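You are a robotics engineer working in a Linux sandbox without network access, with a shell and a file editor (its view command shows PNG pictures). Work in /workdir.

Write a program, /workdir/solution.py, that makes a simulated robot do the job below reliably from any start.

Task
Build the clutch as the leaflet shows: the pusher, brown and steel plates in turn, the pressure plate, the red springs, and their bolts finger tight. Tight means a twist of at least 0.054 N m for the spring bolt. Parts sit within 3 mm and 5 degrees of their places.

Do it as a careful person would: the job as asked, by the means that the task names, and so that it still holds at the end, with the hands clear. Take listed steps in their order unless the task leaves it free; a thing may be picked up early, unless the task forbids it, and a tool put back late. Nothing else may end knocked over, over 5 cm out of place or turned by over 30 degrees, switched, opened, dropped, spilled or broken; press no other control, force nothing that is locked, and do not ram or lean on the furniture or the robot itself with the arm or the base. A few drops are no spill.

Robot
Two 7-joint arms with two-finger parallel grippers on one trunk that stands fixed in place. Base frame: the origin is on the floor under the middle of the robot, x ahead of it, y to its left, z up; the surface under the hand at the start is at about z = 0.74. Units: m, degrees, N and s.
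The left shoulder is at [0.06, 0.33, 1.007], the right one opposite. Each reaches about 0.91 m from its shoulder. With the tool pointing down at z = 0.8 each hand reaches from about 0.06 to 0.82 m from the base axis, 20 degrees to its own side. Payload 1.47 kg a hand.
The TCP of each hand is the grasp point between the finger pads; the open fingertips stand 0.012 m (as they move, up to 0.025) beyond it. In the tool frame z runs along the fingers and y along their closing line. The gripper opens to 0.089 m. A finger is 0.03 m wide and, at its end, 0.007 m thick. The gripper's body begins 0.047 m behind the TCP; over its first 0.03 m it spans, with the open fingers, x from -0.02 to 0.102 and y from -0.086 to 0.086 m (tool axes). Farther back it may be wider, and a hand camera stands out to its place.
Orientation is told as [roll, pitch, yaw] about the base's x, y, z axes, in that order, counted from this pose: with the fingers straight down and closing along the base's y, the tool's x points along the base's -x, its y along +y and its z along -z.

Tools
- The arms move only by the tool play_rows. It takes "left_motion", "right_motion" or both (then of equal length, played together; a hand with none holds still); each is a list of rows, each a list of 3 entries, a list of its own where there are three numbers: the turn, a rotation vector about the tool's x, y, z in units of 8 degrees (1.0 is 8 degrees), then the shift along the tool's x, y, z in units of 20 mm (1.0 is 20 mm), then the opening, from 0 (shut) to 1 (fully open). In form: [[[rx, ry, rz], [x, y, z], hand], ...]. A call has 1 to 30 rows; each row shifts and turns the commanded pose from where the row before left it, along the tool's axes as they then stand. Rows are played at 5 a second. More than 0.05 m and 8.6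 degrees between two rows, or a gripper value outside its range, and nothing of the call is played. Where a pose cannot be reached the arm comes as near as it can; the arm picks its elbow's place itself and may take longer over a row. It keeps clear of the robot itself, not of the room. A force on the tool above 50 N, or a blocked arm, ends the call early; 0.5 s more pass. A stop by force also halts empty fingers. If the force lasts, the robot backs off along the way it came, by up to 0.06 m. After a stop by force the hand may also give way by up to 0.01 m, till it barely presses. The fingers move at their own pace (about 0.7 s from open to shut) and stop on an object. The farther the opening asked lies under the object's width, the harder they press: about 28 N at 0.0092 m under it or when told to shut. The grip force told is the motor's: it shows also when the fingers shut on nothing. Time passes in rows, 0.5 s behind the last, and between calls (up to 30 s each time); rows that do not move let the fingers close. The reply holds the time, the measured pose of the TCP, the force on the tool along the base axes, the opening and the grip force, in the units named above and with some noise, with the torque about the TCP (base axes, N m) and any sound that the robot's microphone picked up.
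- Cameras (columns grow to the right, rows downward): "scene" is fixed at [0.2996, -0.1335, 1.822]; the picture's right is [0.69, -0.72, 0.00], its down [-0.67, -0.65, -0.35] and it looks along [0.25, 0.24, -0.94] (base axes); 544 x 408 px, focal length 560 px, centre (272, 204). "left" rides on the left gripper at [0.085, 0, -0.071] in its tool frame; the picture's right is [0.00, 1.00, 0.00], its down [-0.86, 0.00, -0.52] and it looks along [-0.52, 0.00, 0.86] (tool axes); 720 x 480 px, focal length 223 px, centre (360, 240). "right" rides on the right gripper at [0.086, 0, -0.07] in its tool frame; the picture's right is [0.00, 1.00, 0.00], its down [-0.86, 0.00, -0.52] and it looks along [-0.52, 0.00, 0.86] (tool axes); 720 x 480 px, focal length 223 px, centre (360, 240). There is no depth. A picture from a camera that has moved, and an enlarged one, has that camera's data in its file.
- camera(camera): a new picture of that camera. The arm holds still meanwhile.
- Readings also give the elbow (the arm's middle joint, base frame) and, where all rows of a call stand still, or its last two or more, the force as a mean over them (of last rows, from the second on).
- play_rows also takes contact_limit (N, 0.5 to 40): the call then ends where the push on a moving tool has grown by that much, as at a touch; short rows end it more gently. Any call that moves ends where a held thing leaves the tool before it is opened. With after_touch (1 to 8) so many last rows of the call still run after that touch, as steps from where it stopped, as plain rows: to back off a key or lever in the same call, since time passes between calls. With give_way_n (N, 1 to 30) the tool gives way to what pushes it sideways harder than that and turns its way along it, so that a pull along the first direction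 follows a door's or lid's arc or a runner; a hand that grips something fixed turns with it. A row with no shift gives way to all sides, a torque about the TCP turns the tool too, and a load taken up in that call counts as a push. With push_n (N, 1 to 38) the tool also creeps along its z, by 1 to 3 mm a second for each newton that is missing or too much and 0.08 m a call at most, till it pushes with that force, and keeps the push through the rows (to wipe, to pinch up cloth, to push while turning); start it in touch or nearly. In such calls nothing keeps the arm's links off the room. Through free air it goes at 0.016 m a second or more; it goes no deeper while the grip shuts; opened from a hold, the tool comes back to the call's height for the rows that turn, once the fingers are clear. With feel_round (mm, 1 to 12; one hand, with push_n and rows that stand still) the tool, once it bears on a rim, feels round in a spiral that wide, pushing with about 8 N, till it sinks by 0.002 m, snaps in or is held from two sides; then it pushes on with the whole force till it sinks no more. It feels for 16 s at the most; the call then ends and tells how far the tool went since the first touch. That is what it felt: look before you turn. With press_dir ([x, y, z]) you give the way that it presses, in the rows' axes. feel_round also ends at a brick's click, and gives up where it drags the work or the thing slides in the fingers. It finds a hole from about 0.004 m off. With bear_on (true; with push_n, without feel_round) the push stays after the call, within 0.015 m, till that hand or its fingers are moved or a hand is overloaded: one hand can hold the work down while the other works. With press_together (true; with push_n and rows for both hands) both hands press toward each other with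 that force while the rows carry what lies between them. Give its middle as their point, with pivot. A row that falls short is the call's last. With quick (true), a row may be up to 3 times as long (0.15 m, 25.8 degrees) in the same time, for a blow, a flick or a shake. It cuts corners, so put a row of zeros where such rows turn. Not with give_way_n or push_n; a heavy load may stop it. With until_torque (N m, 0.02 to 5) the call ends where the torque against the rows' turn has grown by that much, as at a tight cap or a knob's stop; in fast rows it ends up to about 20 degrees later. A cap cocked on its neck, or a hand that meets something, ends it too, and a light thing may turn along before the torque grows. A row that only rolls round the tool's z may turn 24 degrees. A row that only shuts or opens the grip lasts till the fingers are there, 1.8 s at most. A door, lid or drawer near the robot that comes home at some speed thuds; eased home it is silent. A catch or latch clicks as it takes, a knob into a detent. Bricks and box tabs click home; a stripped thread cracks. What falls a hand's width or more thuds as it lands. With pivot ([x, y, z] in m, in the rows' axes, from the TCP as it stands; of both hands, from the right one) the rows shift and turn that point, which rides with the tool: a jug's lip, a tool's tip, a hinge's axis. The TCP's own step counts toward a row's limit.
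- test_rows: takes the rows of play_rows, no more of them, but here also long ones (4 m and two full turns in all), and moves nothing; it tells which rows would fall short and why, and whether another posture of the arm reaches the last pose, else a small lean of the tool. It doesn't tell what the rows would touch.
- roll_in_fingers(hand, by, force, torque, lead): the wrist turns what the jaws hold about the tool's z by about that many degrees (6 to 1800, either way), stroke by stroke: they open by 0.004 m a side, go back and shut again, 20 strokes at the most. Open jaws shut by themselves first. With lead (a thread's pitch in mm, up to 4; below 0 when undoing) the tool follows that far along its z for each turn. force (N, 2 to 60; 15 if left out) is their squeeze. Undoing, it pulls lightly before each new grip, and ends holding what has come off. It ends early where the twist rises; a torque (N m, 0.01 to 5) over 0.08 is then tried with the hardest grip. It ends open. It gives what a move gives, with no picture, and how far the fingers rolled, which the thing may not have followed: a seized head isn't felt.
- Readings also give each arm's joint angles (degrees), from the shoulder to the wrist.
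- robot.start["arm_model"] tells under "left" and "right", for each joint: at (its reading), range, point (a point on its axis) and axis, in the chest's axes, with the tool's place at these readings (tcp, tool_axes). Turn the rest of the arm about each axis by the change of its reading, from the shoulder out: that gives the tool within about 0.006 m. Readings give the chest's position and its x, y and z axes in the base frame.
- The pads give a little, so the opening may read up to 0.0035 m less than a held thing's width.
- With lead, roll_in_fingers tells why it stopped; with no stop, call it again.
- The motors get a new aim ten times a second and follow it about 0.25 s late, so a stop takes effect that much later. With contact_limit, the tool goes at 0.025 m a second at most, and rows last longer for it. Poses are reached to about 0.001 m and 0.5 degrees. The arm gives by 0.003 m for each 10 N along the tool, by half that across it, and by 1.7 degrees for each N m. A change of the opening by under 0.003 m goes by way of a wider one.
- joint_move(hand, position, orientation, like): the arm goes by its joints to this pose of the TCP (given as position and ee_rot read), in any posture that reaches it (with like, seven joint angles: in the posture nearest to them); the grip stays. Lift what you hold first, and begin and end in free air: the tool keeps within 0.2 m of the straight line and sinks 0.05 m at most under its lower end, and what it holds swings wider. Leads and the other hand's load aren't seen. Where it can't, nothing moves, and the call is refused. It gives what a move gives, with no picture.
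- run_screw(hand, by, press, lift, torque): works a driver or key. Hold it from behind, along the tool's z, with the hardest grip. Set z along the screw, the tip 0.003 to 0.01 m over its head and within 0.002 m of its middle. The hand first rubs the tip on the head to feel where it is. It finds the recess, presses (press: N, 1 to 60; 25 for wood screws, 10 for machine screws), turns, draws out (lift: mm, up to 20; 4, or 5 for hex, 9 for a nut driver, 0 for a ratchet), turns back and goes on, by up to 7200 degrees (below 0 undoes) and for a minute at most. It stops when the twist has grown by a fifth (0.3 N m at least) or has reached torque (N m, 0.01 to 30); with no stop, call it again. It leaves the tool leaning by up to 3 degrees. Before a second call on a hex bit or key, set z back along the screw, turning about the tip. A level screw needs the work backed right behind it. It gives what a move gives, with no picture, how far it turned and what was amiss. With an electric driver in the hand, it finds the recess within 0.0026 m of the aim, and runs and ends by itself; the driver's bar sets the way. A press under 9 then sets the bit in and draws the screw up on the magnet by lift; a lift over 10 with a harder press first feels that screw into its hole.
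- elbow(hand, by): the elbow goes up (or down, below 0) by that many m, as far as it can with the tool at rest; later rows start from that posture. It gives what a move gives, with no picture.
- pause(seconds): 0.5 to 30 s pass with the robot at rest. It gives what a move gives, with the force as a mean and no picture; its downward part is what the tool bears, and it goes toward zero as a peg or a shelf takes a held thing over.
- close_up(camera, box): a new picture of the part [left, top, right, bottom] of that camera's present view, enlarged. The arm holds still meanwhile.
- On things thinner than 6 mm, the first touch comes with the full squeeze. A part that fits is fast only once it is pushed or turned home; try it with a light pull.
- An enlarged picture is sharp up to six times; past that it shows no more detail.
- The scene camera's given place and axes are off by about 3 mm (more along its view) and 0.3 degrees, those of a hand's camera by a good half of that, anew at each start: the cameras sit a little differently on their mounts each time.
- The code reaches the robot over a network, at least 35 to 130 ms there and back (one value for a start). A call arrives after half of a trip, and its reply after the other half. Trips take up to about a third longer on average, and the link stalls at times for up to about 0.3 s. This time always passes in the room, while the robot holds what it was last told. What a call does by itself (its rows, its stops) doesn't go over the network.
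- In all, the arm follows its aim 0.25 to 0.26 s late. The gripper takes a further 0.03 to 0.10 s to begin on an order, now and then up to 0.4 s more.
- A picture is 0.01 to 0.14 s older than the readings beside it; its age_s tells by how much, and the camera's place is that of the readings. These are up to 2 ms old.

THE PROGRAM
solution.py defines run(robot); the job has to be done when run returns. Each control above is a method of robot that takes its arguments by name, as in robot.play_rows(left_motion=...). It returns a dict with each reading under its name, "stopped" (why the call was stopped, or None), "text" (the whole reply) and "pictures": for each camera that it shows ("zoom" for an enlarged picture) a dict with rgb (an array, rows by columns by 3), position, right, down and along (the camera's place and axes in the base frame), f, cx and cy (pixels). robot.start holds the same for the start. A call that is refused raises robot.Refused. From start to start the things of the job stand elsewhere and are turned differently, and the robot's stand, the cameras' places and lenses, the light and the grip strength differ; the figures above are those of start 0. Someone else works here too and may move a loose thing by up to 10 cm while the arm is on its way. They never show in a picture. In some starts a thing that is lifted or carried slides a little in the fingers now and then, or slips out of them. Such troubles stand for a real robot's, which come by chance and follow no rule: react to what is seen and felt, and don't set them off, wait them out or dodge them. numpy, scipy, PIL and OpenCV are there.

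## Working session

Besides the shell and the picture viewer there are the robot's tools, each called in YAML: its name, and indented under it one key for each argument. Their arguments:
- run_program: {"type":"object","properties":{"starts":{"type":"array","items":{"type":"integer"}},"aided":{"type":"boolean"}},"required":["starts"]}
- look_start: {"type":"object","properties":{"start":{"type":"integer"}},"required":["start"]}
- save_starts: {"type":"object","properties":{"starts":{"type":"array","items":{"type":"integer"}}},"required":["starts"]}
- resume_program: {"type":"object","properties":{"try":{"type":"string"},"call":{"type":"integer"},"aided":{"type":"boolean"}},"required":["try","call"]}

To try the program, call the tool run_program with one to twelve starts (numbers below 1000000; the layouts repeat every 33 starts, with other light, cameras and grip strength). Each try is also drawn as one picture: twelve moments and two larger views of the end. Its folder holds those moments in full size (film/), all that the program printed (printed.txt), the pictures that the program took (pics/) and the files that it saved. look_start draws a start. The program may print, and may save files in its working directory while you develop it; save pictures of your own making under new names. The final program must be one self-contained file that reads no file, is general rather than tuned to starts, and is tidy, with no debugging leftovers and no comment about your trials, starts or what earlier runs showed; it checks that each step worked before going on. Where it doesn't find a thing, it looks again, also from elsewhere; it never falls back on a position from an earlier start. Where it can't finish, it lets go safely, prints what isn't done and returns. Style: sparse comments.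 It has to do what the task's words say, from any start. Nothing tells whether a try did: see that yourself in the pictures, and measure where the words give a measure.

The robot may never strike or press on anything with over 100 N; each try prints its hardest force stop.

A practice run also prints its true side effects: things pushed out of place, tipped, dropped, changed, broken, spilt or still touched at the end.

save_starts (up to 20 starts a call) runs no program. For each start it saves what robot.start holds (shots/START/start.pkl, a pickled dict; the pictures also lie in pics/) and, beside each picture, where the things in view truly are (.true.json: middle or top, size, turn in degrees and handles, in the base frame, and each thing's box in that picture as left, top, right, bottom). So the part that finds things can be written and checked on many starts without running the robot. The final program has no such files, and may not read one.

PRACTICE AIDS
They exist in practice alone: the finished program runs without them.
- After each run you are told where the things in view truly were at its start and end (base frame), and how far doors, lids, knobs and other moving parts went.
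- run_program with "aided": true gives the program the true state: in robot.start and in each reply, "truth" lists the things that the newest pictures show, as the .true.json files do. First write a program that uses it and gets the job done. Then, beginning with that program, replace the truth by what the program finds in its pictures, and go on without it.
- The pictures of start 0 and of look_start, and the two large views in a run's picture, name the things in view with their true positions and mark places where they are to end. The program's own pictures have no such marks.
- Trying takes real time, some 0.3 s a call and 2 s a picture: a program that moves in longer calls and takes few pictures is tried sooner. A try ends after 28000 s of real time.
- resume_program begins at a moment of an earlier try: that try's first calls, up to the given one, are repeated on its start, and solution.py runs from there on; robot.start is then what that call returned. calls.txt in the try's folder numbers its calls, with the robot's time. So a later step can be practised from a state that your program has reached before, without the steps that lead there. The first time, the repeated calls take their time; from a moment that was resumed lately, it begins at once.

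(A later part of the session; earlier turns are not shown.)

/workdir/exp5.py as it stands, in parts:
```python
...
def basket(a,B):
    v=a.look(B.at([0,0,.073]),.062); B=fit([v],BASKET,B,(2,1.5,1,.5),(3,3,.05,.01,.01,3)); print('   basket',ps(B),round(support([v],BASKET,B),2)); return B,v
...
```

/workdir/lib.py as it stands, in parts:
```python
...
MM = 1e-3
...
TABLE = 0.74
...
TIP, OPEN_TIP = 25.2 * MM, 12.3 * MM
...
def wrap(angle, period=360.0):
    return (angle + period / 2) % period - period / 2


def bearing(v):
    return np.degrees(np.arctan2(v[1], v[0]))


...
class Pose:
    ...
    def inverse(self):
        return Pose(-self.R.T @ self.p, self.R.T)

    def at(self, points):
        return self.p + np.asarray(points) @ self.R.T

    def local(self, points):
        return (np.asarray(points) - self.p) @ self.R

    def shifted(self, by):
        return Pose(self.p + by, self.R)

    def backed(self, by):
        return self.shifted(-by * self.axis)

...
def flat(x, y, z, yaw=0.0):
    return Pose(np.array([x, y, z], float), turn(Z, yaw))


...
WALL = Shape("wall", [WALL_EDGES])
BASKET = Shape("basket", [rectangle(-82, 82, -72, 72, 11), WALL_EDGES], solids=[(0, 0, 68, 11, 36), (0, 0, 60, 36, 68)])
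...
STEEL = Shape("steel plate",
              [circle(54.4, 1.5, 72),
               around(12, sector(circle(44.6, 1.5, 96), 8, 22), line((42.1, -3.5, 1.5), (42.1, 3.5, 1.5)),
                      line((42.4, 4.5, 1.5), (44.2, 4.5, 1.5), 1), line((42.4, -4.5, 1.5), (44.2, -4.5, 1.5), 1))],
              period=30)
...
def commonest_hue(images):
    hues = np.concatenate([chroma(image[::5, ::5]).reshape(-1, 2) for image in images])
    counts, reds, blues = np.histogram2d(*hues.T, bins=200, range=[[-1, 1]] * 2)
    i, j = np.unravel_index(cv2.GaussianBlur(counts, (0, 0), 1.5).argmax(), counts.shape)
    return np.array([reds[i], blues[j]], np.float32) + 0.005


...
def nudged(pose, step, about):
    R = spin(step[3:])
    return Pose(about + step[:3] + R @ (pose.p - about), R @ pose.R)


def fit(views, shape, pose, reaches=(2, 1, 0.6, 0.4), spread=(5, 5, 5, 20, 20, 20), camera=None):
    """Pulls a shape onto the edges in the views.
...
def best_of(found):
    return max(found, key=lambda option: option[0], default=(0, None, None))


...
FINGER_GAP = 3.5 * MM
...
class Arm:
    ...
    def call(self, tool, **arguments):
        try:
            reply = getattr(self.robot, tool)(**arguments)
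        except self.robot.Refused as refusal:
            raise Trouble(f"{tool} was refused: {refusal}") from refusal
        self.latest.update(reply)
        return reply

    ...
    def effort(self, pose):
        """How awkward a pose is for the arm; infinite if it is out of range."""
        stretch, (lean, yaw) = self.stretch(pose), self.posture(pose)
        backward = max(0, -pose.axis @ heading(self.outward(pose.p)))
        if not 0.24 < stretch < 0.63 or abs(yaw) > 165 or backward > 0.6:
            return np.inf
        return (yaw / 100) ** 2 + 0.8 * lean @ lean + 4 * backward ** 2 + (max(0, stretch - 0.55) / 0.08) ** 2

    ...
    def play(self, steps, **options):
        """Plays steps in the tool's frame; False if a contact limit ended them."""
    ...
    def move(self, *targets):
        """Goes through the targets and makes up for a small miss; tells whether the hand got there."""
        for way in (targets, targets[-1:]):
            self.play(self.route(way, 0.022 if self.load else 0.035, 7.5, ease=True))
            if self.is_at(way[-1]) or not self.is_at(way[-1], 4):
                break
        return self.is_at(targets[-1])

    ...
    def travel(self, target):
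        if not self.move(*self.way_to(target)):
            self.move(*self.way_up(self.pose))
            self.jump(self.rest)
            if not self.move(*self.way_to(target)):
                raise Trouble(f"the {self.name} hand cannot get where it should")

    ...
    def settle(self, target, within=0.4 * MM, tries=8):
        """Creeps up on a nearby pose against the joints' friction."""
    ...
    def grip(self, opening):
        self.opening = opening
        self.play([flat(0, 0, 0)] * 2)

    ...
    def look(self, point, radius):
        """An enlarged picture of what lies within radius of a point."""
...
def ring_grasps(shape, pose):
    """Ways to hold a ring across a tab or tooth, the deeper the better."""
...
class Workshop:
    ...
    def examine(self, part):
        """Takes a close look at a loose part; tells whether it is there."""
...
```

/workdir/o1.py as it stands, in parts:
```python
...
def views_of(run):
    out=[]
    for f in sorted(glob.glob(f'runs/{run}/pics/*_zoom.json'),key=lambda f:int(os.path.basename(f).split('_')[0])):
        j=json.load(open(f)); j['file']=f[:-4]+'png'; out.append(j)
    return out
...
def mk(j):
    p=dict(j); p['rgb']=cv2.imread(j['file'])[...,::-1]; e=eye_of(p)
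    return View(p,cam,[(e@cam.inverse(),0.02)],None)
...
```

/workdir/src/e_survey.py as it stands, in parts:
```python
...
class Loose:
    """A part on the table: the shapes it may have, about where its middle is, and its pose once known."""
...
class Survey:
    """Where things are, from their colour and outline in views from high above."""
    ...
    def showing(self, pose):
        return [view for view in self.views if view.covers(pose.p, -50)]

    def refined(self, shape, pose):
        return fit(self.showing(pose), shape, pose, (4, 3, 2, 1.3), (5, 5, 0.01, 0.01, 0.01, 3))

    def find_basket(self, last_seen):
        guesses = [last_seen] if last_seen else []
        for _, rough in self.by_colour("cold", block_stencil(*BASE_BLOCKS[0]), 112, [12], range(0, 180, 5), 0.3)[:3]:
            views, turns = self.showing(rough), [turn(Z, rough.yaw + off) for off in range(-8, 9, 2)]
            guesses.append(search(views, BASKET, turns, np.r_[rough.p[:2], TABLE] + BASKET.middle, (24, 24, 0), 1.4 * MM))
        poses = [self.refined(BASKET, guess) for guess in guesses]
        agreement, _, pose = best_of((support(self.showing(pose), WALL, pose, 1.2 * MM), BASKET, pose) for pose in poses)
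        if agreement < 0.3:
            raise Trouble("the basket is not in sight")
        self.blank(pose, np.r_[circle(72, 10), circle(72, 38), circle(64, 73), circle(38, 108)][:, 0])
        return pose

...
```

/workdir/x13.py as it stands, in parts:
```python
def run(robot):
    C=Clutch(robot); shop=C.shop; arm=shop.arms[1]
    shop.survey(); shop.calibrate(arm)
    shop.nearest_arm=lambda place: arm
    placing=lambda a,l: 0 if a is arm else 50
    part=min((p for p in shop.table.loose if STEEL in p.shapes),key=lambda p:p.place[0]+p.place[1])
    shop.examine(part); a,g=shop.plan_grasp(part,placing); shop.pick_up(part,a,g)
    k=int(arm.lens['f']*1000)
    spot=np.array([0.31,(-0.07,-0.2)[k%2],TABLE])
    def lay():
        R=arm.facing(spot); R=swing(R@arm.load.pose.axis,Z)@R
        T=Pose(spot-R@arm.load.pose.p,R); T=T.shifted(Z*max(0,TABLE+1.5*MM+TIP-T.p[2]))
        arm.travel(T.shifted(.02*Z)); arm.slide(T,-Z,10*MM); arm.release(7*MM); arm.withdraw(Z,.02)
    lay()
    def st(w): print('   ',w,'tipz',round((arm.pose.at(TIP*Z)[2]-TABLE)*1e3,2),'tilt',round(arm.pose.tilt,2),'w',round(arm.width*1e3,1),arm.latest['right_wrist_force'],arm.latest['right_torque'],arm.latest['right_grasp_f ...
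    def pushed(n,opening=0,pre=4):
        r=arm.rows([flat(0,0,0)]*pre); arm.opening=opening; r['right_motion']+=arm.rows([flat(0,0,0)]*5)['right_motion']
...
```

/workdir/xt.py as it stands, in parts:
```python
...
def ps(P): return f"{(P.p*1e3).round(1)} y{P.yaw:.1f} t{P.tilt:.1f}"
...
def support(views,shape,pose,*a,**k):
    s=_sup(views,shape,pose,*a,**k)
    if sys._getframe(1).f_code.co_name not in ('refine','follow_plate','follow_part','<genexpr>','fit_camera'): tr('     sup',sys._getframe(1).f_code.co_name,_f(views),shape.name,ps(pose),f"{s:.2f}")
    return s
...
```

run_program:
  starts: [807,801,740,761,795,804]

```text
start 807: the program ran to its end; ended at 181 s after 118 calls; force stops 0; side effects: none; picture: runs/040_start807/film.png
truly, at the start (base frame, m): clutch basket middle [0.528, 0.11, 0.788], turned -90.0 degrees; friction plate middle [0.479, 0.447, 0.761], turned -86.0 degrees; friction plate middle [0.488, 0.307, 0.761], turned -77.0 degrees; friction plate middle [0.618, 0.456, 0.761], turned -100.0 degrees; friction plate middle [0.628, 0.316, 0.761], turned -81.0 degrees; steel plate middle [0.523, -0.075, 0.761], turned -83.0 degrees; steel plate middle [0.523, -0.215, 0.761], turned -94.0 degrees; steel plate middle [0.663, -0.075, 0.761], turned -78.0 degrees; pressure plate middle [0.663, -0.215, 0.771], turned -80.0 degrees; clutch pusher middle [0.68, 0.139, 0.758], turned 76.0 degrees; clutch spring middle [0.395, 0.176, 0.753], turned -100.0 degrees; clutch spring middle [0.68, 0.016, 0.753], turned -76.0 degrees; clutch spring middle [0.761, 0.043, 0.753], turned -174.0 degrees; clutch spring middle [0.758, 0.124, 0.753], turned -175.0 degrees; spring bolt middle [0.757, 0.238, 0.752], turned -159.0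 degrees; spring bolt middle [0.697, 0.092, 0.764], turned 178.0 degrees
truly, at the end (base frame, m): clutch basket middle [0.528, 0.11, 0.788], turned -90.0 degrees; friction plate middle [0.479, 0.447, 0.761], turned -86.0 degrees; friction plate middle [0.488, 0.307, 0.761], turned -77.0 degrees; friction plate middle [0.618, 0.456, 0.761], turned -100.0 degrees; friction plate middle [0.628, 0.316, 0.761], turned -81.0 degrees; steel plate middle [0.523, -0.075, 0.761], turned -83.0 degrees; steel plate middle [0.309, -0.069, 0.741], turned -136.0 degrees; steel plate middle [0.663, -0.075, 0.761], turned -78.0 degrees; pressure plate middle [0.663, -0.215, 0.771], turned -80.0 degrees; clutch pusher middle [0.68, 0.139, 0.758], turned 76.0 degrees; clutch spring middle [0.395, 0.176, 0.753], turned -100.0 degrees; clutch spring middle [0.68, 0.016, 0.753], turned -76.0 degrees; clutch spring middle [0.761, 0.043, 0.753], turned -174.0 degrees; clutch spring middle [0.758, 0.124, 0.753], turned -175.0 degrees; spring bolt middle [0.757, 0.238, 0.752], turned -159.0 degrees; spring bolt middle [0.697, 0.092, 0.764], turned 178.0 degrees
v0 True [310.  -69.7 740.1] y14.2 t0.4
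    at tipz 0.9 tilt 179.72 w 20.1 [0.1, -1.2, -0.6] [-0.01, -0.02, 0.02] 0.1
    pushed tipz 0.0 tilt 179.78 w 20.1 [-1.6, -0.5, 2.8] [-0.03, -0.05, 0.0] 0.1
    shut tipz 0.7 tilt 180.0 w 0.1 [0.0, -1.2, 4.2] [0.01, 0.02, -0.04] 21.7
   trouble the right hand is caught
v1 True [310.3 -69.2 740.2] y13.7 t0.3
    at tipz 0.7 tilt 179.72 w 20.0 [-0.1, -0.2, 0.4] [0.0, 0.0, -0.01] 0.1
    shut tipz 0.5 tilt 179.9 w 0.0 [-1.3, 0.2, 7.0] [0.0, 0.02, 0.0] 22.1
   trouble the right hand is caught
v2 True [309.5 -69.6 740.3] y15.0 t0.3
    at tipz 1.2 tilt 179.55 w 19.8 [-0.4, 0.7, 0.0] [0.01, -0.01, 0.0] 0.0
    shut tipz 0.5 tilt 179.59 w 0.1 [-2.1, -0.5, 12.2] [0.0, 0.07, 0.04] 22.4
   trouble the right hand is caught
v3 True [310.2 -69.5 740.2] y14.6 t0.4
    at tipz 1.7 tilt 179.8 w 19.9 [-0.2, 0.1, -0.7] [-0.01, 0.04, -0.01] 0.0
    shut tipz 1.0 tilt 179.68 w 8.8 [-0.2, -0.9, 4.9] [-0.04, 0.02, 0.01] 0.1
    up tipz 16.0 tilt 179.8 w 8.8 [-1.2, 0.9, -0.7] [0.03, -0.02, 0.0] 0.0
    held [ -0.4 -49.2  40.9] y29.1 t179.6 want [ -0.  -47.8  26.4] y28.5 t180.0
    held [ -1.1 -48.7  41.2] y29.1 t179.7

start 801: the program ran to its end; ended at 183 s after 120 calls; force stops 0; side effects: none; picture: runs/040_start801/film.png
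truly, at the start (base frame, m): clutch basket middle [0.562, 0.094, 0.788], turned -90.0 degrees; friction plate middle [0.485, 0.477, 0.761], turned -82.0 degrees; friction plate middle [0.505, 0.338, 0.761], turned -73.0 degrees; friction plate middle [0.623, 0.497, 0.761], turned -96.0 degrees; friction plate middle [0.644, 0.358, 0.761], turned -77.0 degrees; steel plate middle [0.575, -0.079, 0.761], turned -83.0 degrees; steel plate middle [0.577, -0.219, 0.761], turned -94.0 degrees; steel plate middle [0.715, -0.078, 0.761], turned -78.0 degrees; pressure plate middle [0.717, -0.218, 0.771], turned -80.0 degrees; clutch pusher middle [0.709, 0.202, 0.751], turned 148.0 degrees; clutch spring middle [0.673, 0.041, 0.761], turned 79.0 degrees; clutch spring middle [0.694, 0.131, 0.761], turned 91.0 degrees; clutch spring middle [0.714, 0.073, 0.761], turned -177.0 degrees; clutch spring middle [0.455, 0.0, 0.753], turned -100.0 degrees; spring bolt middle [0.803, 0.167, 0.752], turned -176.0 degrees; spring bolt middle [0.804, 0.056, 0.752], turned 30.0 degrees
truly, at the end (base frame, m): clutch basket middle [0.562, 0.094, 0.788], turned -90.0 degrees; friction plate middle [0.485, 0.477, 0.761], turned -82.0 degrees; friction plate middle [0.505, 0.338, 0.761], turned -73.0 degrees; friction plate middle [0.623, 0.497, 0.761], turned -96.0 degrees; friction plate middle [0.644, 0.358, 0.761], turned -77.0 degrees; steel plate middle [0.575, -0.079, 0.761], turned -83.0 degrees; steel plate middle [0.311, -0.069, 0.741], turned -135.0 degrees; steel plate middle [0.715, -0.078, 0.761], turned -78.0 degrees; pressure plate middle [0.717, -0.218, 0.771], turned -80.0 degrees; clutch pusher middle [0.709, 0.202, 0.751], turned 148.0 degrees; clutch spring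 middle [0.673, 0.041, 0.761], turned 79.0 degrees; clutch spring middle [0.694, 0.131, 0.761], turned 91.0 degrees; clutch spring middle [0.714, 0.073, 0.761], turned -177.0 degrees; clutch spring middle [0.455, 0.0, 0.753], turned -100.0 degrees; spring bolt middle [0.803, 0.167, 0.752], turned -176.0 degrees; spring bolt middle [0.804, 0.056, 0.752], turned 30.0 degrees
v0 True [311.3 -70.  740.1] y14.3 t0.2
    at tipz 1.0 tilt 180.0 w 20.0 [0.2, 0.0, 0.0] [-0.02, 0.0, -0.03] 0.0
    pushed tipz 0.0 tilt 180.0 w 20.0 [-1.5, -0.8, 3.5] [0.0, 0.01, 0.0] 0.1
    shut tipz 0.8 tilt 179.9 w 0.0 [-0.7, -0.1, 4.7] [-0.06, 0.0, -0.02] 22.0
   trouble the right hand is caught
v1 True [310.9 -69.6 739.9] y14.2 t0.4
    at tipz 0.7 tilt 179.9 w 19.8 [0.5, -0.6, 0.2] [0.02, 0.01, 0.0] 0.1
    shut tipz 0.6 tilt 179.86 w 0.0 [-1.3, 0.5, 5.7] [0.01, 0.03, 0.0] 22.7
   trouble the right hand is caught
v2 True [310.8 -68.2 740.3] y13.4 t0.3
    at tipz 0.8 tilt 179.9 w 20.0 [-0.3, -0.7, 0.4] [-0.05, -0.01, 0.0] 0.0
    shut tipz 0.5 tilt 179.78 w 0.0 [-0.5, -1.1, 11.3] [0.0, 0.07, 0.0] 22.0
   trouble the right hand is caught
v3 True [311.2 -68.3 740.1] y13.6 t0.2
    at tipz 1.5 tilt 179.9 w 19.7 [0.1, 0.2, 0.3] [0.0, 0.0, 0.01] 0.1
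    shut tipz 1.2 tilt 179.8 w 6.4 [0.4, -0.3, 5.4] [0.01, -0.05, -0.02] 0.1
    up tipz 15.9 tilt 179.9 w 8.4 [-0.2, -0.2, 0.4] [0.0, -0.01, 0.0] 0.1
    held [ -0.4 -48.3  41. ] y27.3 t179.9 want [ -0.  -47.8  26.4] y28.5 t180.0
    held [ -0.7 -47.9  40.5] y27.3 t179.8

start 740: the program ran to its end; ended at 187 s after 119 calls; force stops 0; side effects: none; picture: runs/040_start740/film.png
truly, at the start (base frame, m): clutch basket middle [0.528, 0.06, 0.788], turned -90.0 degrees; friction plate middle [0.523, 0.385, 0.761], turned -90.0 degrees; friction plate middle [0.523, 0.245, 0.761], turned -81.0 degrees; friction plate middle [0.663, 0.385, 0.761], turned -104.0 degrees; friction plate middle [0.663, 0.245, 0.761], turned -85.0 degrees; steel plate middle [0.543, -0.126, 0.761], turned -80.0 degrees; steel plate middle [0.551, -0.266, 0.761], turned -91.0 degrees; steel plate middle [0.683, -0.119, 0.761], turned -75.0 degrees; pressure plate middle [0.691, -0.258, 0.771], turned -77.0 degrees; clutch pusher middle [0.761, 0.353, 0.751], turned 121.0 degrees; clutch spring middle [0.767, 0.308, 0.753], turned -75.0 degrees; clutch spring middle [0.408, 0.107, 0.753], turned -98.0 degrees; clutch spring middle [0.615, 0.085, 0.753], turned 41.0 degrees; clutch spring middle [0.622, 0.138, 0.753], turned 97.0 degrees; spring bolt middle [0.427, 0.191, 0.752], turned -50.0 degrees; spring bolt middle [0.678, 0.079, 0.76], turned -10.0 degrees
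truly, at the end (base frame, m): clutch basket middle [0.528, 0.06, 0.788], turned -90.0 degrees; friction plate middle [0.523, 0.385, 0.761], turned -90.0 degrees; friction plate middle [0.523, 0.245, 0.761], turned -81.0 degrees; friction plate middle [0.663, 0.385, 0.761], turned -104.0 degrees; friction plate middle [0.663, 0.245, 0.761], turned -85.0 degrees; steel plate middle [0.543, -0.126, 0.761], turned -80.0 degrees; steel plate middle [0.308, -0.069, 0.741], turned -134.0 degrees; steel plate middle [0.683, -0.119, 0.761], turned -75.0 degrees; pressure plate middle [0.691, -0.258, 0.771], turned -77.0 degrees; clutch pusher middle [0.761, 0.353, 0.751], turned 121.0 degrees; clutch spring middle [0.767, 0.308, 0.753], turned -75.0 degrees; clutch spring middle [0.408, 0.107, 0.753], turned -98.0 degrees; clutch spring middle [0.615, 0.085, 0.753], turned 41.0 degrees; clutch spring middle [0.622, 0.138, 0.753], turned 97.0 degrees; spring bolt middle [0.427, 0.191, 0.752], turned -50.0 degrees; spring bolt middle [0.678, 0.079, 0.76], turned -10.0 degrees
v0 True [308.9 -69.3 740.3] y14.3 t0.1
    at tipz 1.4 tilt 179.78 w 19.9 [0.0, 0.4, 0.6] [0.01, 0.02, 0.02] 0.1
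    pushed tipz 0.1 tilt 179.78 w 19.9 [0.2, -1.0, 0.7] [0.02, -0.02, 0.0] 0.1
    shut tipz 0.8 tilt 179.78 w 0.0 [0.7, 0.5, 2.8] [-0.01, 0.01, 0.02] 20.5
   trouble the right hand is caught
v1 True [307.9 -70.2 739.9] y16.2 t0.3
    at tipz 0.9 tilt 179.86 w 20.1 [0.3, 0.1, 0.2] [0.01, 0.03, -0.03] 0.1
    shut tipz 0.8 tilt 180.0 w 0.2 [-1.5, 0.7, 5.7] [-0.01, 0.02, 0.0] 20.1
   trouble the right hand is caught
v2 True [307.8 -69.3 740. ] y15.9 t0.3
    at tipz 1.3 tilt 179.86 w 20.2 [-0.5, -0.1, 0.3] [-0.01, 0.01, 0.0] 0.1
    shut tipz 0.6 tilt 179.9 w 0.0 [-1.4, -0.5, 11.2] [-0.02, 0.07, -0.01] 20.3
   trouble the right hand is caught
v3 True [307.4 -69.1 740.4] y16.5 t0.3
    at tipz 1.0 tilt 179.55 w 19.8 [0.5, -0.5, -0.2] [-0.01, -0.01, 0.0] 0.0
    shut tipz 1.1 tilt 179.68 w 8.6 [-0.6, 0.6, 3.7] [0.02, -0.03, 0.05] 0.0
    up tipz 16.9 tilt 179.7 w 8.6 [0.1, 1.0, 0.9] [-0.01, 0.03, 0.0] 0.0
    held [ -0.9 -48.2  42. ] y28.8 t179.6 want [ -0.  -47.8  26.4] y28.5 t180.0
    held [  0.9 -50.1  41.5] y28.9 t179.7

start 761: the program ran to its end; ended at 143 s after 89 calls; force stops 0; side effects: none; picture: runs/040_start761/film.png
truly, at the start (base frame, m): clutch basket middle [0.485, 0.114, 0.788], turned -84.0 degrees; friction plate middle [0.472, 0.5, 0.761], turned -118.0 degrees; friction plate middle [0.407, 0.376, 0.761], turned -109.0 degrees; friction plate middle [0.596, 0.435, 0.761], turned -132.0 degrees; friction plate middle [0.531, 0.311, 0.761], turned -113.0 degrees; steel plate middle [0.523, -0.075, 0.761], turned -83.0 degrees; steel plate middle [0.523, -0.215, 0.761], turned -94.0 degrees; steel plate middle [0.663, -0.075, 0.761], turned -78.0 degrees; pressure plate middle [0.663, -0.215, 0.771], turned -80.0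 degrees; clutch pusher middle [0.757, -0.152, 0.751], turned -18.0 degrees; clutch spring middle [0.598, 0.14, 0.761], turned -155.0 degrees; clutch spring middle [0.633, 0.13, 0.761], turned 100.0 degrees; clutch spring middle [0.73, 0.247, 0.753], turned 75.0 degrees; clutch spring middle [0.752, 0.025, 0.753], turned -140.0 degrees; spring bolt middle [0.587, 0.037, 0.75], turned -115.0 degrees; spring bolt middle [0.753, 0.122, 0.752], turned 37.0 degrees
truly, at the end (base frame, m): clutch basket middle [0.485, 0.114, 0.788], turned -84.0 degrees; friction plate middle [0.472, 0.5, 0.761], turned -118.0 degrees; friction plate middle [0.407, 0.376, 0.761], turned -109.0 degrees; friction plate middle [0.596, 0.435, 0.761], turned -132.0 degrees; friction plate middle [0.531, 0.311, 0.761], turned -113.0 degrees; steel plate middle [0.523, -0.075, 0.761], turned -83.0 degrees; steel plate middle [0.29, 0.026, 0.741], turned -137.0 degrees; steel plate middle [0.663, -0.075, 0.761], turned -78.0 degrees; pressure plate middle [0.663, -0.215, 0.771], turned -80.0 degrees; clutch pusher middle [0.757, -0.152, 0.751], turned -18.0 degrees; clutch spring middle [0.598, 0.14, 0.761], turned -155.0 degrees; clutch spring middle [0.633, 0.13, 0.761], turned 100.0 degrees; clutch spring middle [0.73, 0.247, 0.753], turned 75.0 degrees; clutch spring middle [0.752, 0.025, 0.753], turned -140.0 degrees; spring bolt middle [0.587, 0.037, 0.75], turned -115.0 degrees; spring bolt middle [0.753, 0.122, 0.752], turned 37.0 degrees
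v0 True [310.1 -69.5 740.3] y14.7 t0.3
    at tipz 1.0 tilt 179.59 w 19.8 [-0.1, 0.5, -0.6] [0.03, 0.03, -0.02] 0.2
    pushed tipz 0.2 tilt 179.68 w 19.8 [-0.2, -0.9, 3.3] [0.03, 0.02, 0.02] 0.0
    shut tipz 0.7 tilt 179.59 w 0.0 [-0.5, -0.3, 4.8] [0.02, -0.04, 0.04] 17.6
   trouble the right hand is caught
v1 True [310.5 -70.  740.6] y15.1 t0.3
    at tipz 1.3 tilt 179.78 w 20.0 [0.2, -0.6, 0.0] [0.03, 0.02, 0.02] 0.1
    shut tipz -0.9 tilt 180.0 w 0.2 [-1.7, -0.9, 4.2] [-0.02, 0.03, 0.03] 18.1
    up tipz 14.6 tilt 180.0 w 0.2 [-0.4, 0.0, -0.3] [-0.02, -0.01, 0.01] 18.6
v2 False [310.5 -70.  740.6] y15.1 t0.3

start 795: the program ran to its end; ended at 183 s after 120 calls; force stops 0; side effects: none; picture: runs/040_start795/film.png
truly, at the start (base frame, m): clutch basket middle [0.471, 0.016, 0.788], turned 91.0 degrees; friction plate middle [0.504, 0.325, 0.761], turned -89.0 degrees; friction plate middle [0.507, 0.185, 0.761], turned -80.0 degrees; friction plate middle [0.644, 0.328, 0.761], turned -103.0 degrees; friction plate middle [0.647, 0.188, 0.761], turned -84.0 degrees; steel plate middle [0.485, -0.179, 0.761], turned -81.0 degrees; steel plate middle [0.489, -0.319, 0.761], turned -92.0 degrees; steel plate middle [0.625, -0.175, 0.761], turned -76.0 degrees; pressure plate middle [0.629, -0.315, 0.771], turned -78.0 degrees; clutch pusher middle [0.591, -0.072, 0.751], turned 126.0 degrees; clutch spring middle [0.62, 0.058, 0.753], turned -51.0 degrees; clutch spring middle [0.584, -0.026, 0.753], turned -68.0 degrees; clutch spring middle [0.759, 0.225, 0.753], turned -27.0 degrees; clutch spring middle [0.859, -0.269, 0.753], turned -53.0 degrees; spring bolt middle [0.582, 0.079, 0.752], turned 161.0 degrees; spring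 bolt middle [0.598, -0.01, 0.752], turned 147.0 degrees
truly, at the end (base frame, m): clutch basket middle [0.471, 0.016, 0.788], turned 91.0 degrees; friction plate middle [0.504, 0.325, 0.761], turned -89.0 degrees; friction plate middle [0.507, 0.185, 0.761], turned -80.0 degrees; friction plate middle [0.644, 0.328, 0.761], turned -103.0 degrees; friction plate middle [0.647, 0.188, 0.761], turned -84.0 degrees; steel plate middle [0.485, -0.179, 0.761], turned -81.0 degrees; steel plate middle [0.312, -0.071, 0.741], turned -132.0 degrees; steel plate middle [0.625, -0.175, 0.761], turned -76.0 degrees; pressure plate middle [0.629, -0.315, 0.771], turned -78.0 degrees; clutch pusher middle [0.591, -0.072, 0.751], turned 126.0 degrees; clutch spring middle [0.62, 0.058, 0.753], turned -51.0 degrees; clutch spring middle [0.584, -0.026, 0.753], turned -68.0 degrees; clutch spring middle [0.759, 0.225, 0.753], turned -27.0 degrees; clutch spring middle [0.859, -0.269, 0.753], turned -53.0 degrees; spring bolt middle [0.582, 0.079, 0.752], turned 161.0 degrees; spring bolt middle [0.598, -0.01, 0.752], turned 147.0 degrees
v0 True [310.5 -71.1 740.3] y16.9 t0.2
    at tipz 0.8 tilt 179.64 w 19.9 [-0.4, -1.4, 0.7] [0.02, 0.0, 0.01] 0.1
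    pushed tipz 0.2 tilt 179.78 w 19.9 [0.4, 0.0, 4.6] [-0.04, 0.07, 0.02] 0.0
    shut tipz 0.9 tilt 179.43 w 0.0 [-1.1, -0.1, 5.4] [-0.01, 0.03, -0.03] 22.0
   trouble the right hand is caught
v1 True [310.6 -71.2 739.8] y16.8 t0.2
    at tipz 1.8 tilt 179.9 w 20.0 [0.1, -0.2, 0.3] [0.01, 0.02, -0.03] 0.0
    shut tipz 0.7 tilt 179.9 w 0.0 [-0.1, -1.4, 4.5] [0.01, -0.02, 0.0] 22.3
   trouble the right hand is caught
v2 True [310.6 -70.9 739.9] y16.8 t0.2
    at tipz 1.0 tilt 179.8 w 19.8 [-0.9, 0.4, 0.5] [0.01, -0.03, -0.02] 0.0
    shut tipz 0.5 tilt 180.0 w 0.0 [-1.4, -1.1, 14.0] [-0.06, 0.03, 0.0] 21.7
   trouble the right hand is caught
v3 True [310.9 -70.1 739.8] y17.1 t0.2
    at tipz 0.7 tilt 179.78 w 19.9 [0.4, 0.0, 0.5] [0.0, 0.02, -0.02] 0.1
    shut tipz 1.1 tilt 179.8 w 8.4 [-1.0, 0.8, 4.7] [-0.01, -0.02, -0.03] 0.0
    up tipz 16.8 tilt 179.9 w 8.4 [-1.1, 0.0, -0.3] [-0.02, 0.0, 0.01] 0.1
    held [-1.4 48.7 42.1] y31.1 t179.8 want [ 0.  47.8 26.4] y31.5 t180.0
    held [-0.3 49.3 43.4] y31.0 t179.7

start 804: the program ran to its end; ended at 178 s after 112 calls; force stops 0; side effects: none; picture: runs/040_start804/film.png
truly, at the start (base frame, m): clutch basket middle [0.49, 0.069, 0.788], turned 174.0 degrees; friction plate middle [0.451, 0.393, 0.761], turned -88.0 degrees; friction plate middle [0.455, 0.253, 0.761], turned -79.0 degrees; friction plate middle [0.591, 0.397, 0.761], turned -102.0 degrees; friction plate middle [0.595, 0.257, 0.761], turned -83.0 degrees; steel plate middle [0.494, -0.14, 0.761], turned -78.0 degrees; steel plate middle [0.505, -0.279, 0.761], turned -89.0 degrees; steel plate middle [0.633, -0.129, 0.761], turned -73.0 degrees; pressure plate middle [0.644, -0.268, 0.771], turned -75.0 degrees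; clutch pusher middle [0.626, 0.035, 0.751], turned 108.0 degrees; clutch spring middle [0.621, -0.035, 0.748], turned -45.0 degrees; clutch spring middle [0.747, -0.103, 0.753], turned 11.0 degrees; clutch spring middle [0.672, 0.04, 0.761], turned 90.0 degrees; clutch spring middle [0.752, 0.054, 0.753], turned -69.0 degrees; spring bolt middle [0.716, 0.122, 0.764], turned 90.0 degrees; spring bolt middle [0.61, 0.146, 0.752], turned -130.0 degrees
truly, at the end (base frame, m): clutch basket middle [0.49, 0.069, 0.788], turned 174.0 degrees; friction plate middle [0.451, 0.393, 0.761], turned -88.0 degrees; friction plate middle [0.455, 0.253, 0.761], turned -79.0 degrees; friction plate middle [0.591, 0.397, 0.761], turned -102.0 degrees; friction plate middle [0.595, 0.257, 0.761], turned -83.0 degrees; steel plate middle [0.494, -0.14, 0.761], turned -78.0 degrees; steel plate middle [0.312, -0.069, 0.741], turned -136.0 degrees; steel plate middle [0.633, -0.129, 0.761], turned -73.0 degrees; pressure plate middle [0.644, -0.268, 0.771], turned -75.0 degrees; clutch pusher middle [0.626, 0.035, 0.751], turned 108.0 degrees; clutch spring middle [0.621, -0.035, 0.748], turned -45.0 degrees; clutch spring middle [0.747, -0.103, 0.753], turned 11.0 degrees; clutch spring middle [0.672, 0.04, 0.761], turned 90.0 degrees; clutch spring middle [0.752, 0.054, 0.753], turned -69.0 degrees; spring bolt middle [0.716, 0.122, 0.764], turned 90.0 degrees; spring bolt middle [0.61, 0.146, 0.752], turned -130.0 degrees
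v0 True [311.3 -69.6 740.3] y14.5 t0.4
    at tipz 1.8 tilt 179.49 w 19.9 [0.2, -0.1, 0.3] [0.01, -0.01, 0.01] 0.0
    pushed tipz 0.1 tilt 179.5 w 19.9 [-1.2, -1.5, 4.9] [0.01, 0.02, 0.02] 0.8
    shut tipz 0.8 tilt 179.68 w 0.3 [-2.0, 0.1, 4.6] [0.02, -0.01, -0.01] 21.7
   trouble the right hand is caught
v1 True [312.1 -69.3 740.5] y14.0 t0.3
    at tipz 0.8 tilt 179.68 w 20.0 [1.1, 0.6, -0.1] [0.0, 0.04, -0.01] 0.0
    shut tipz 0.6 tilt 179.59 w 0.0 [-1.0, 0.2, 8.1] [-0.08, 0.05, 0.0] 22.0
   trouble the right hand is caught
v2 True [312.1 -69.4 740.3] y14.1 t0.4
    at tipz 0.6 tilt 179.68 w 19.8 [0.0, 0.4, -0.2] [0.0, 0.0, 0.0] 0.0
    shut tipz 0.7 tilt 179.72 w 0.3 [-1.6, -1.7, 13.4] [-0.07, 0.07, -0.01] 8.1
   trouble the right hand is caught
v3 True [312.5 -69.3 740.3] y14.2 t0.4
    at tipz 1.8 tilt 179.78 w 19.6 [1.3, -0.7, -0.4] [-0.06, 0.04, -0.02] 0.0
    shut tipz 1.2 tilt 179.86 w 8.5 [-1.0, 0.6, 4.8] [0.09, 0.01, 0.02] 0.2
    up tipz 15.8 tilt 179.8 w 7.9 [-0.5, 0.4, 0.0] [0.03, 0.01, 0.04] 0.0
```

```bash
cd /workdir; cat o1.txt
```

```text
dict_keys(['position', 'right', 'down', 'along', 'f', 'cx', 'cy', 'age_s', 'file'])
102
96 True [469.  18. 740.] 91 0.54 [('pre', [518, -86, 753])] faint [[641, -237, 763], [660, 256, 763], [641, -241, 750], [661, 259, 750]]
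96 False [461.  27. 740.] 2 0.38 [('pre', [518, -84, 753])] faint [[641, -237, 763], [660, 256, 763], [641, -241, 750], [661, 259, 750]]
90 True [469.  17. 740.] 91 0.61 [('pre', [518, -86, 753])] faint [[643, -238, 763], [662, 256, 763], [643, -242, 750], [662, 263, 750]]
90 False the basket is not in sight
84 True [469.  17. 740.] 91 0.66 [('pre', [518, -86, 753])] faint [[644, -238, 763], [472, -243, 763], [643, -245, 750], [663, 255, 750]]
84 False [469.  16. 740.] 9 0.52 [('pre', [518, -86, 753])] faint [[644, -238, 763], [472, -243, 763], [643, -245, 750], [663, 255, 750]]
78 True [469.  18. 740.] 91 0.62 [('pre', [518, -84, 753])] faint [[641, -237, 763], [661, 253, 763], [642, -241, 750], [470, -247, 750]]
78 False the basket is not in sight
72 True [469.  17. 740.] 91 0.6 [('pre', [518, -86, 753])] faint [[642, -236, 763], [471, -241, 763], [642, -241, 750], [471, -247, 750]]
72 False [460.  27. 740.] 2 0.33 [('pre', [518, -84, 753])] faint [[642, -236, 763], [471, -241, 763], [642, -241, 750], [471, -247, 750]]
66 True [469.  18. 740.] 91 0.62 [('pre', [518, -86, 753])] faint [[644, -237, 763], [663, 256, 763], [644, -241, 750], [662, 260, 750]]
66 False the basket is not in sight
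60 True [469.  17. 740.] 91 0.65 [('pre', [518, -86, 753])] faint [[472, -242, 763], [644, -243, 763], [662, 261, 750], [643, -245, 750]]
60 False [469.  17. 740.] 10 0.58 [('pre', [518, -86, 753])] faint [[472, -242, 763], [644, -243, 763], [662, 261, 750], [643, -245, 750]]
```

```bash
cd /workdir && pkill -f o1.py; python3 - <<'E'
def sub(f,a,b):
    s=open(f).read(); assert s.count(a)==1,(f,a,s.count(a)); open(f,'w').write(s.replace(a,b))
sub('src/e_survey.py','''        poses = [self.refined(BASKET, guess) for guess in guesses]
        agreement, _, pose = best_of((support(self.showing(pose), WALL, pose, 1.2 * MM), BASKET, pose) for pose in poses)
        if agreement < 0.3:
''','''        pose = max((self.refined(BASKET, guess) for guess in guesses), default=None,
                   key=lambda pose: self.backing(WALL, pose) + self.backing(BASKET, pose))
        if pose is None or self.backing(WALL, pose) < 0.3:
''')
sub('src/e_survey.py','''    def refined(self''','''    def backing(self, shape, pose):
        return support(self.showing(pose), shape, pose, 1.2 * MM)

    def refined(self''')
s=open('x13.py').read()
s=s[:s.index("    def st(w)")].replace("k=int(arm.lens['f']*1000)","k=int(shop.basket.p[0]*1e6)").replace("(-0.07,-0.2)[k%2]","-0.05").replace("0.31,","0.32,")
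s+='''    def st(w): print('   ',w,'tipz',round((arm.pose.at(TIP*Z)[2]-TABLE)*1e3,2),'w',round(arm.width*1e3,1),'fz',arm.latest['right_wrist_force'][2],'g',arm.latest['right_grasp_force'])
    def rows(ws):
        r=[]
        for w in ws: arm.opening=w*MM; r+=arm.rows([flat(0,0,0)])['right_motion']
        return r
    V=[(5,[[12.8]*3,[9.7]*3,[6]*3]),(8,[[12.3]*3]),(8,[[11.3]*3]),(8,[[12.8]*3,[9.7]*3]),(22,[[12.8]*3,[9.7]*3,[6.5]*3]),(32,[[0]*4]),(6,[list(np.arange(16,7.9,-.5))]),(15,[list(np.arange(16,9.9,-.3))])]
    V=V[k%8:]+V[:k%8]
    P=flat(*spot,0); part=Loose([STEEL],spot+MM*Z); shop.table.loose.append(part); ok=False
    for n,(push,seqs) in enumerate(V[:6]):
      try:
        if not ok:
            ok=shop.examine(part)
            if not ok: break
            P=flat(*part.pose.p[:2],TABLE,part.pose.yaw)
        off=(0,15)[(k//8+n)%2]
        g=min((g for g in ring_grasps(STEEL,P) if P.local(g.tool.at(TIP*Z))[2]>0),key=lambda g:abs(abs(wrap(bearing(P.local(g.tool.p)),30))-off)+arm.effort(g.tool))
        print('V',push,[round(float(s[-1]),1) for s in seqs],len(seqs[0]),'off',off)
        arm.opening=g.width+2*FINGER_GAP
        if np.linalg.norm(arm.pose.p-g.tool.p)>.05: arm.travel(g.tool.backed(.015))
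        else: arm.move(g.tool.backed(.012))
        arm.move(g.tool.backed(.001)); arm.settle(g.tool,.6*MM,2)
        arm.play([flat(0,0,0)]*3,push_n=push); st('pushed')
        for s in seqs: arm.call('play_rows',right_motion=rows(s),push_n=push); st('shut')
        T=arm.pose
        arm.call('play_rows',**arm.rows([flat(0,0,-.005)]*3+[flat(0,0,0)]*2)); st('up')
        v=arm.look(P.p,.075)
        a,Q=max(((support([v],STEEL,q),q) for q in [fit([v],STEEL,q,(3,2,1.2,.7,.4),(3,3,3,4,4,4)) for q in (P,arm.pose@(T.inverse()@P),nudged(P.shifted(.0075*Z),np.r_[0,0,0,T.R[:,0]*.15],P.p),nudged(P.shifted(.0075*Z),np.r_[0,0,0,-T.R[:,0]*.15],P.p))]),key=lambda o:o[0])
        print('    RING',round(a,2),ps(Q))
        if Q.p[2]>TABLE+.004: arm.call('play_rows',**arm.rows([flat(0,0,.004)]*3)); arm.grip(.02); arm.play([flat(0,0,-.012)]); ok=False
        else: P=flat(*Q.p[:2],TABLE,Q.yaw); ok=a>.3
      except Trouble as e: print('   trouble',e)
'''
open('x13.py','w').write(s)
E
./build.sh xt.py x13.py
cat >> o1.py <<'E'
    for run in sorted(glob.glob('runs/039_*')):
        S=[j for j in views_of(run[5:]) if j['position'][2]>1.17]
        V=[mk(j) for j in S[:6]]
        for h in (V[:3],V[3:]):
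            hue=commonest_hue([v.image for v in h])
            for v in h: v.table_hue=hue
        s=Survey(V,None); print(run,(s.basket.p*1e3).round(),round(s.basket.yaw),flush=True)
E
sed -i 's/,None):$/,):/' o1.py
OMP_NUM_THREADS=1 nohup python3 o1.py > o1.txt 2>&1 &
```

```text
(no output)
```

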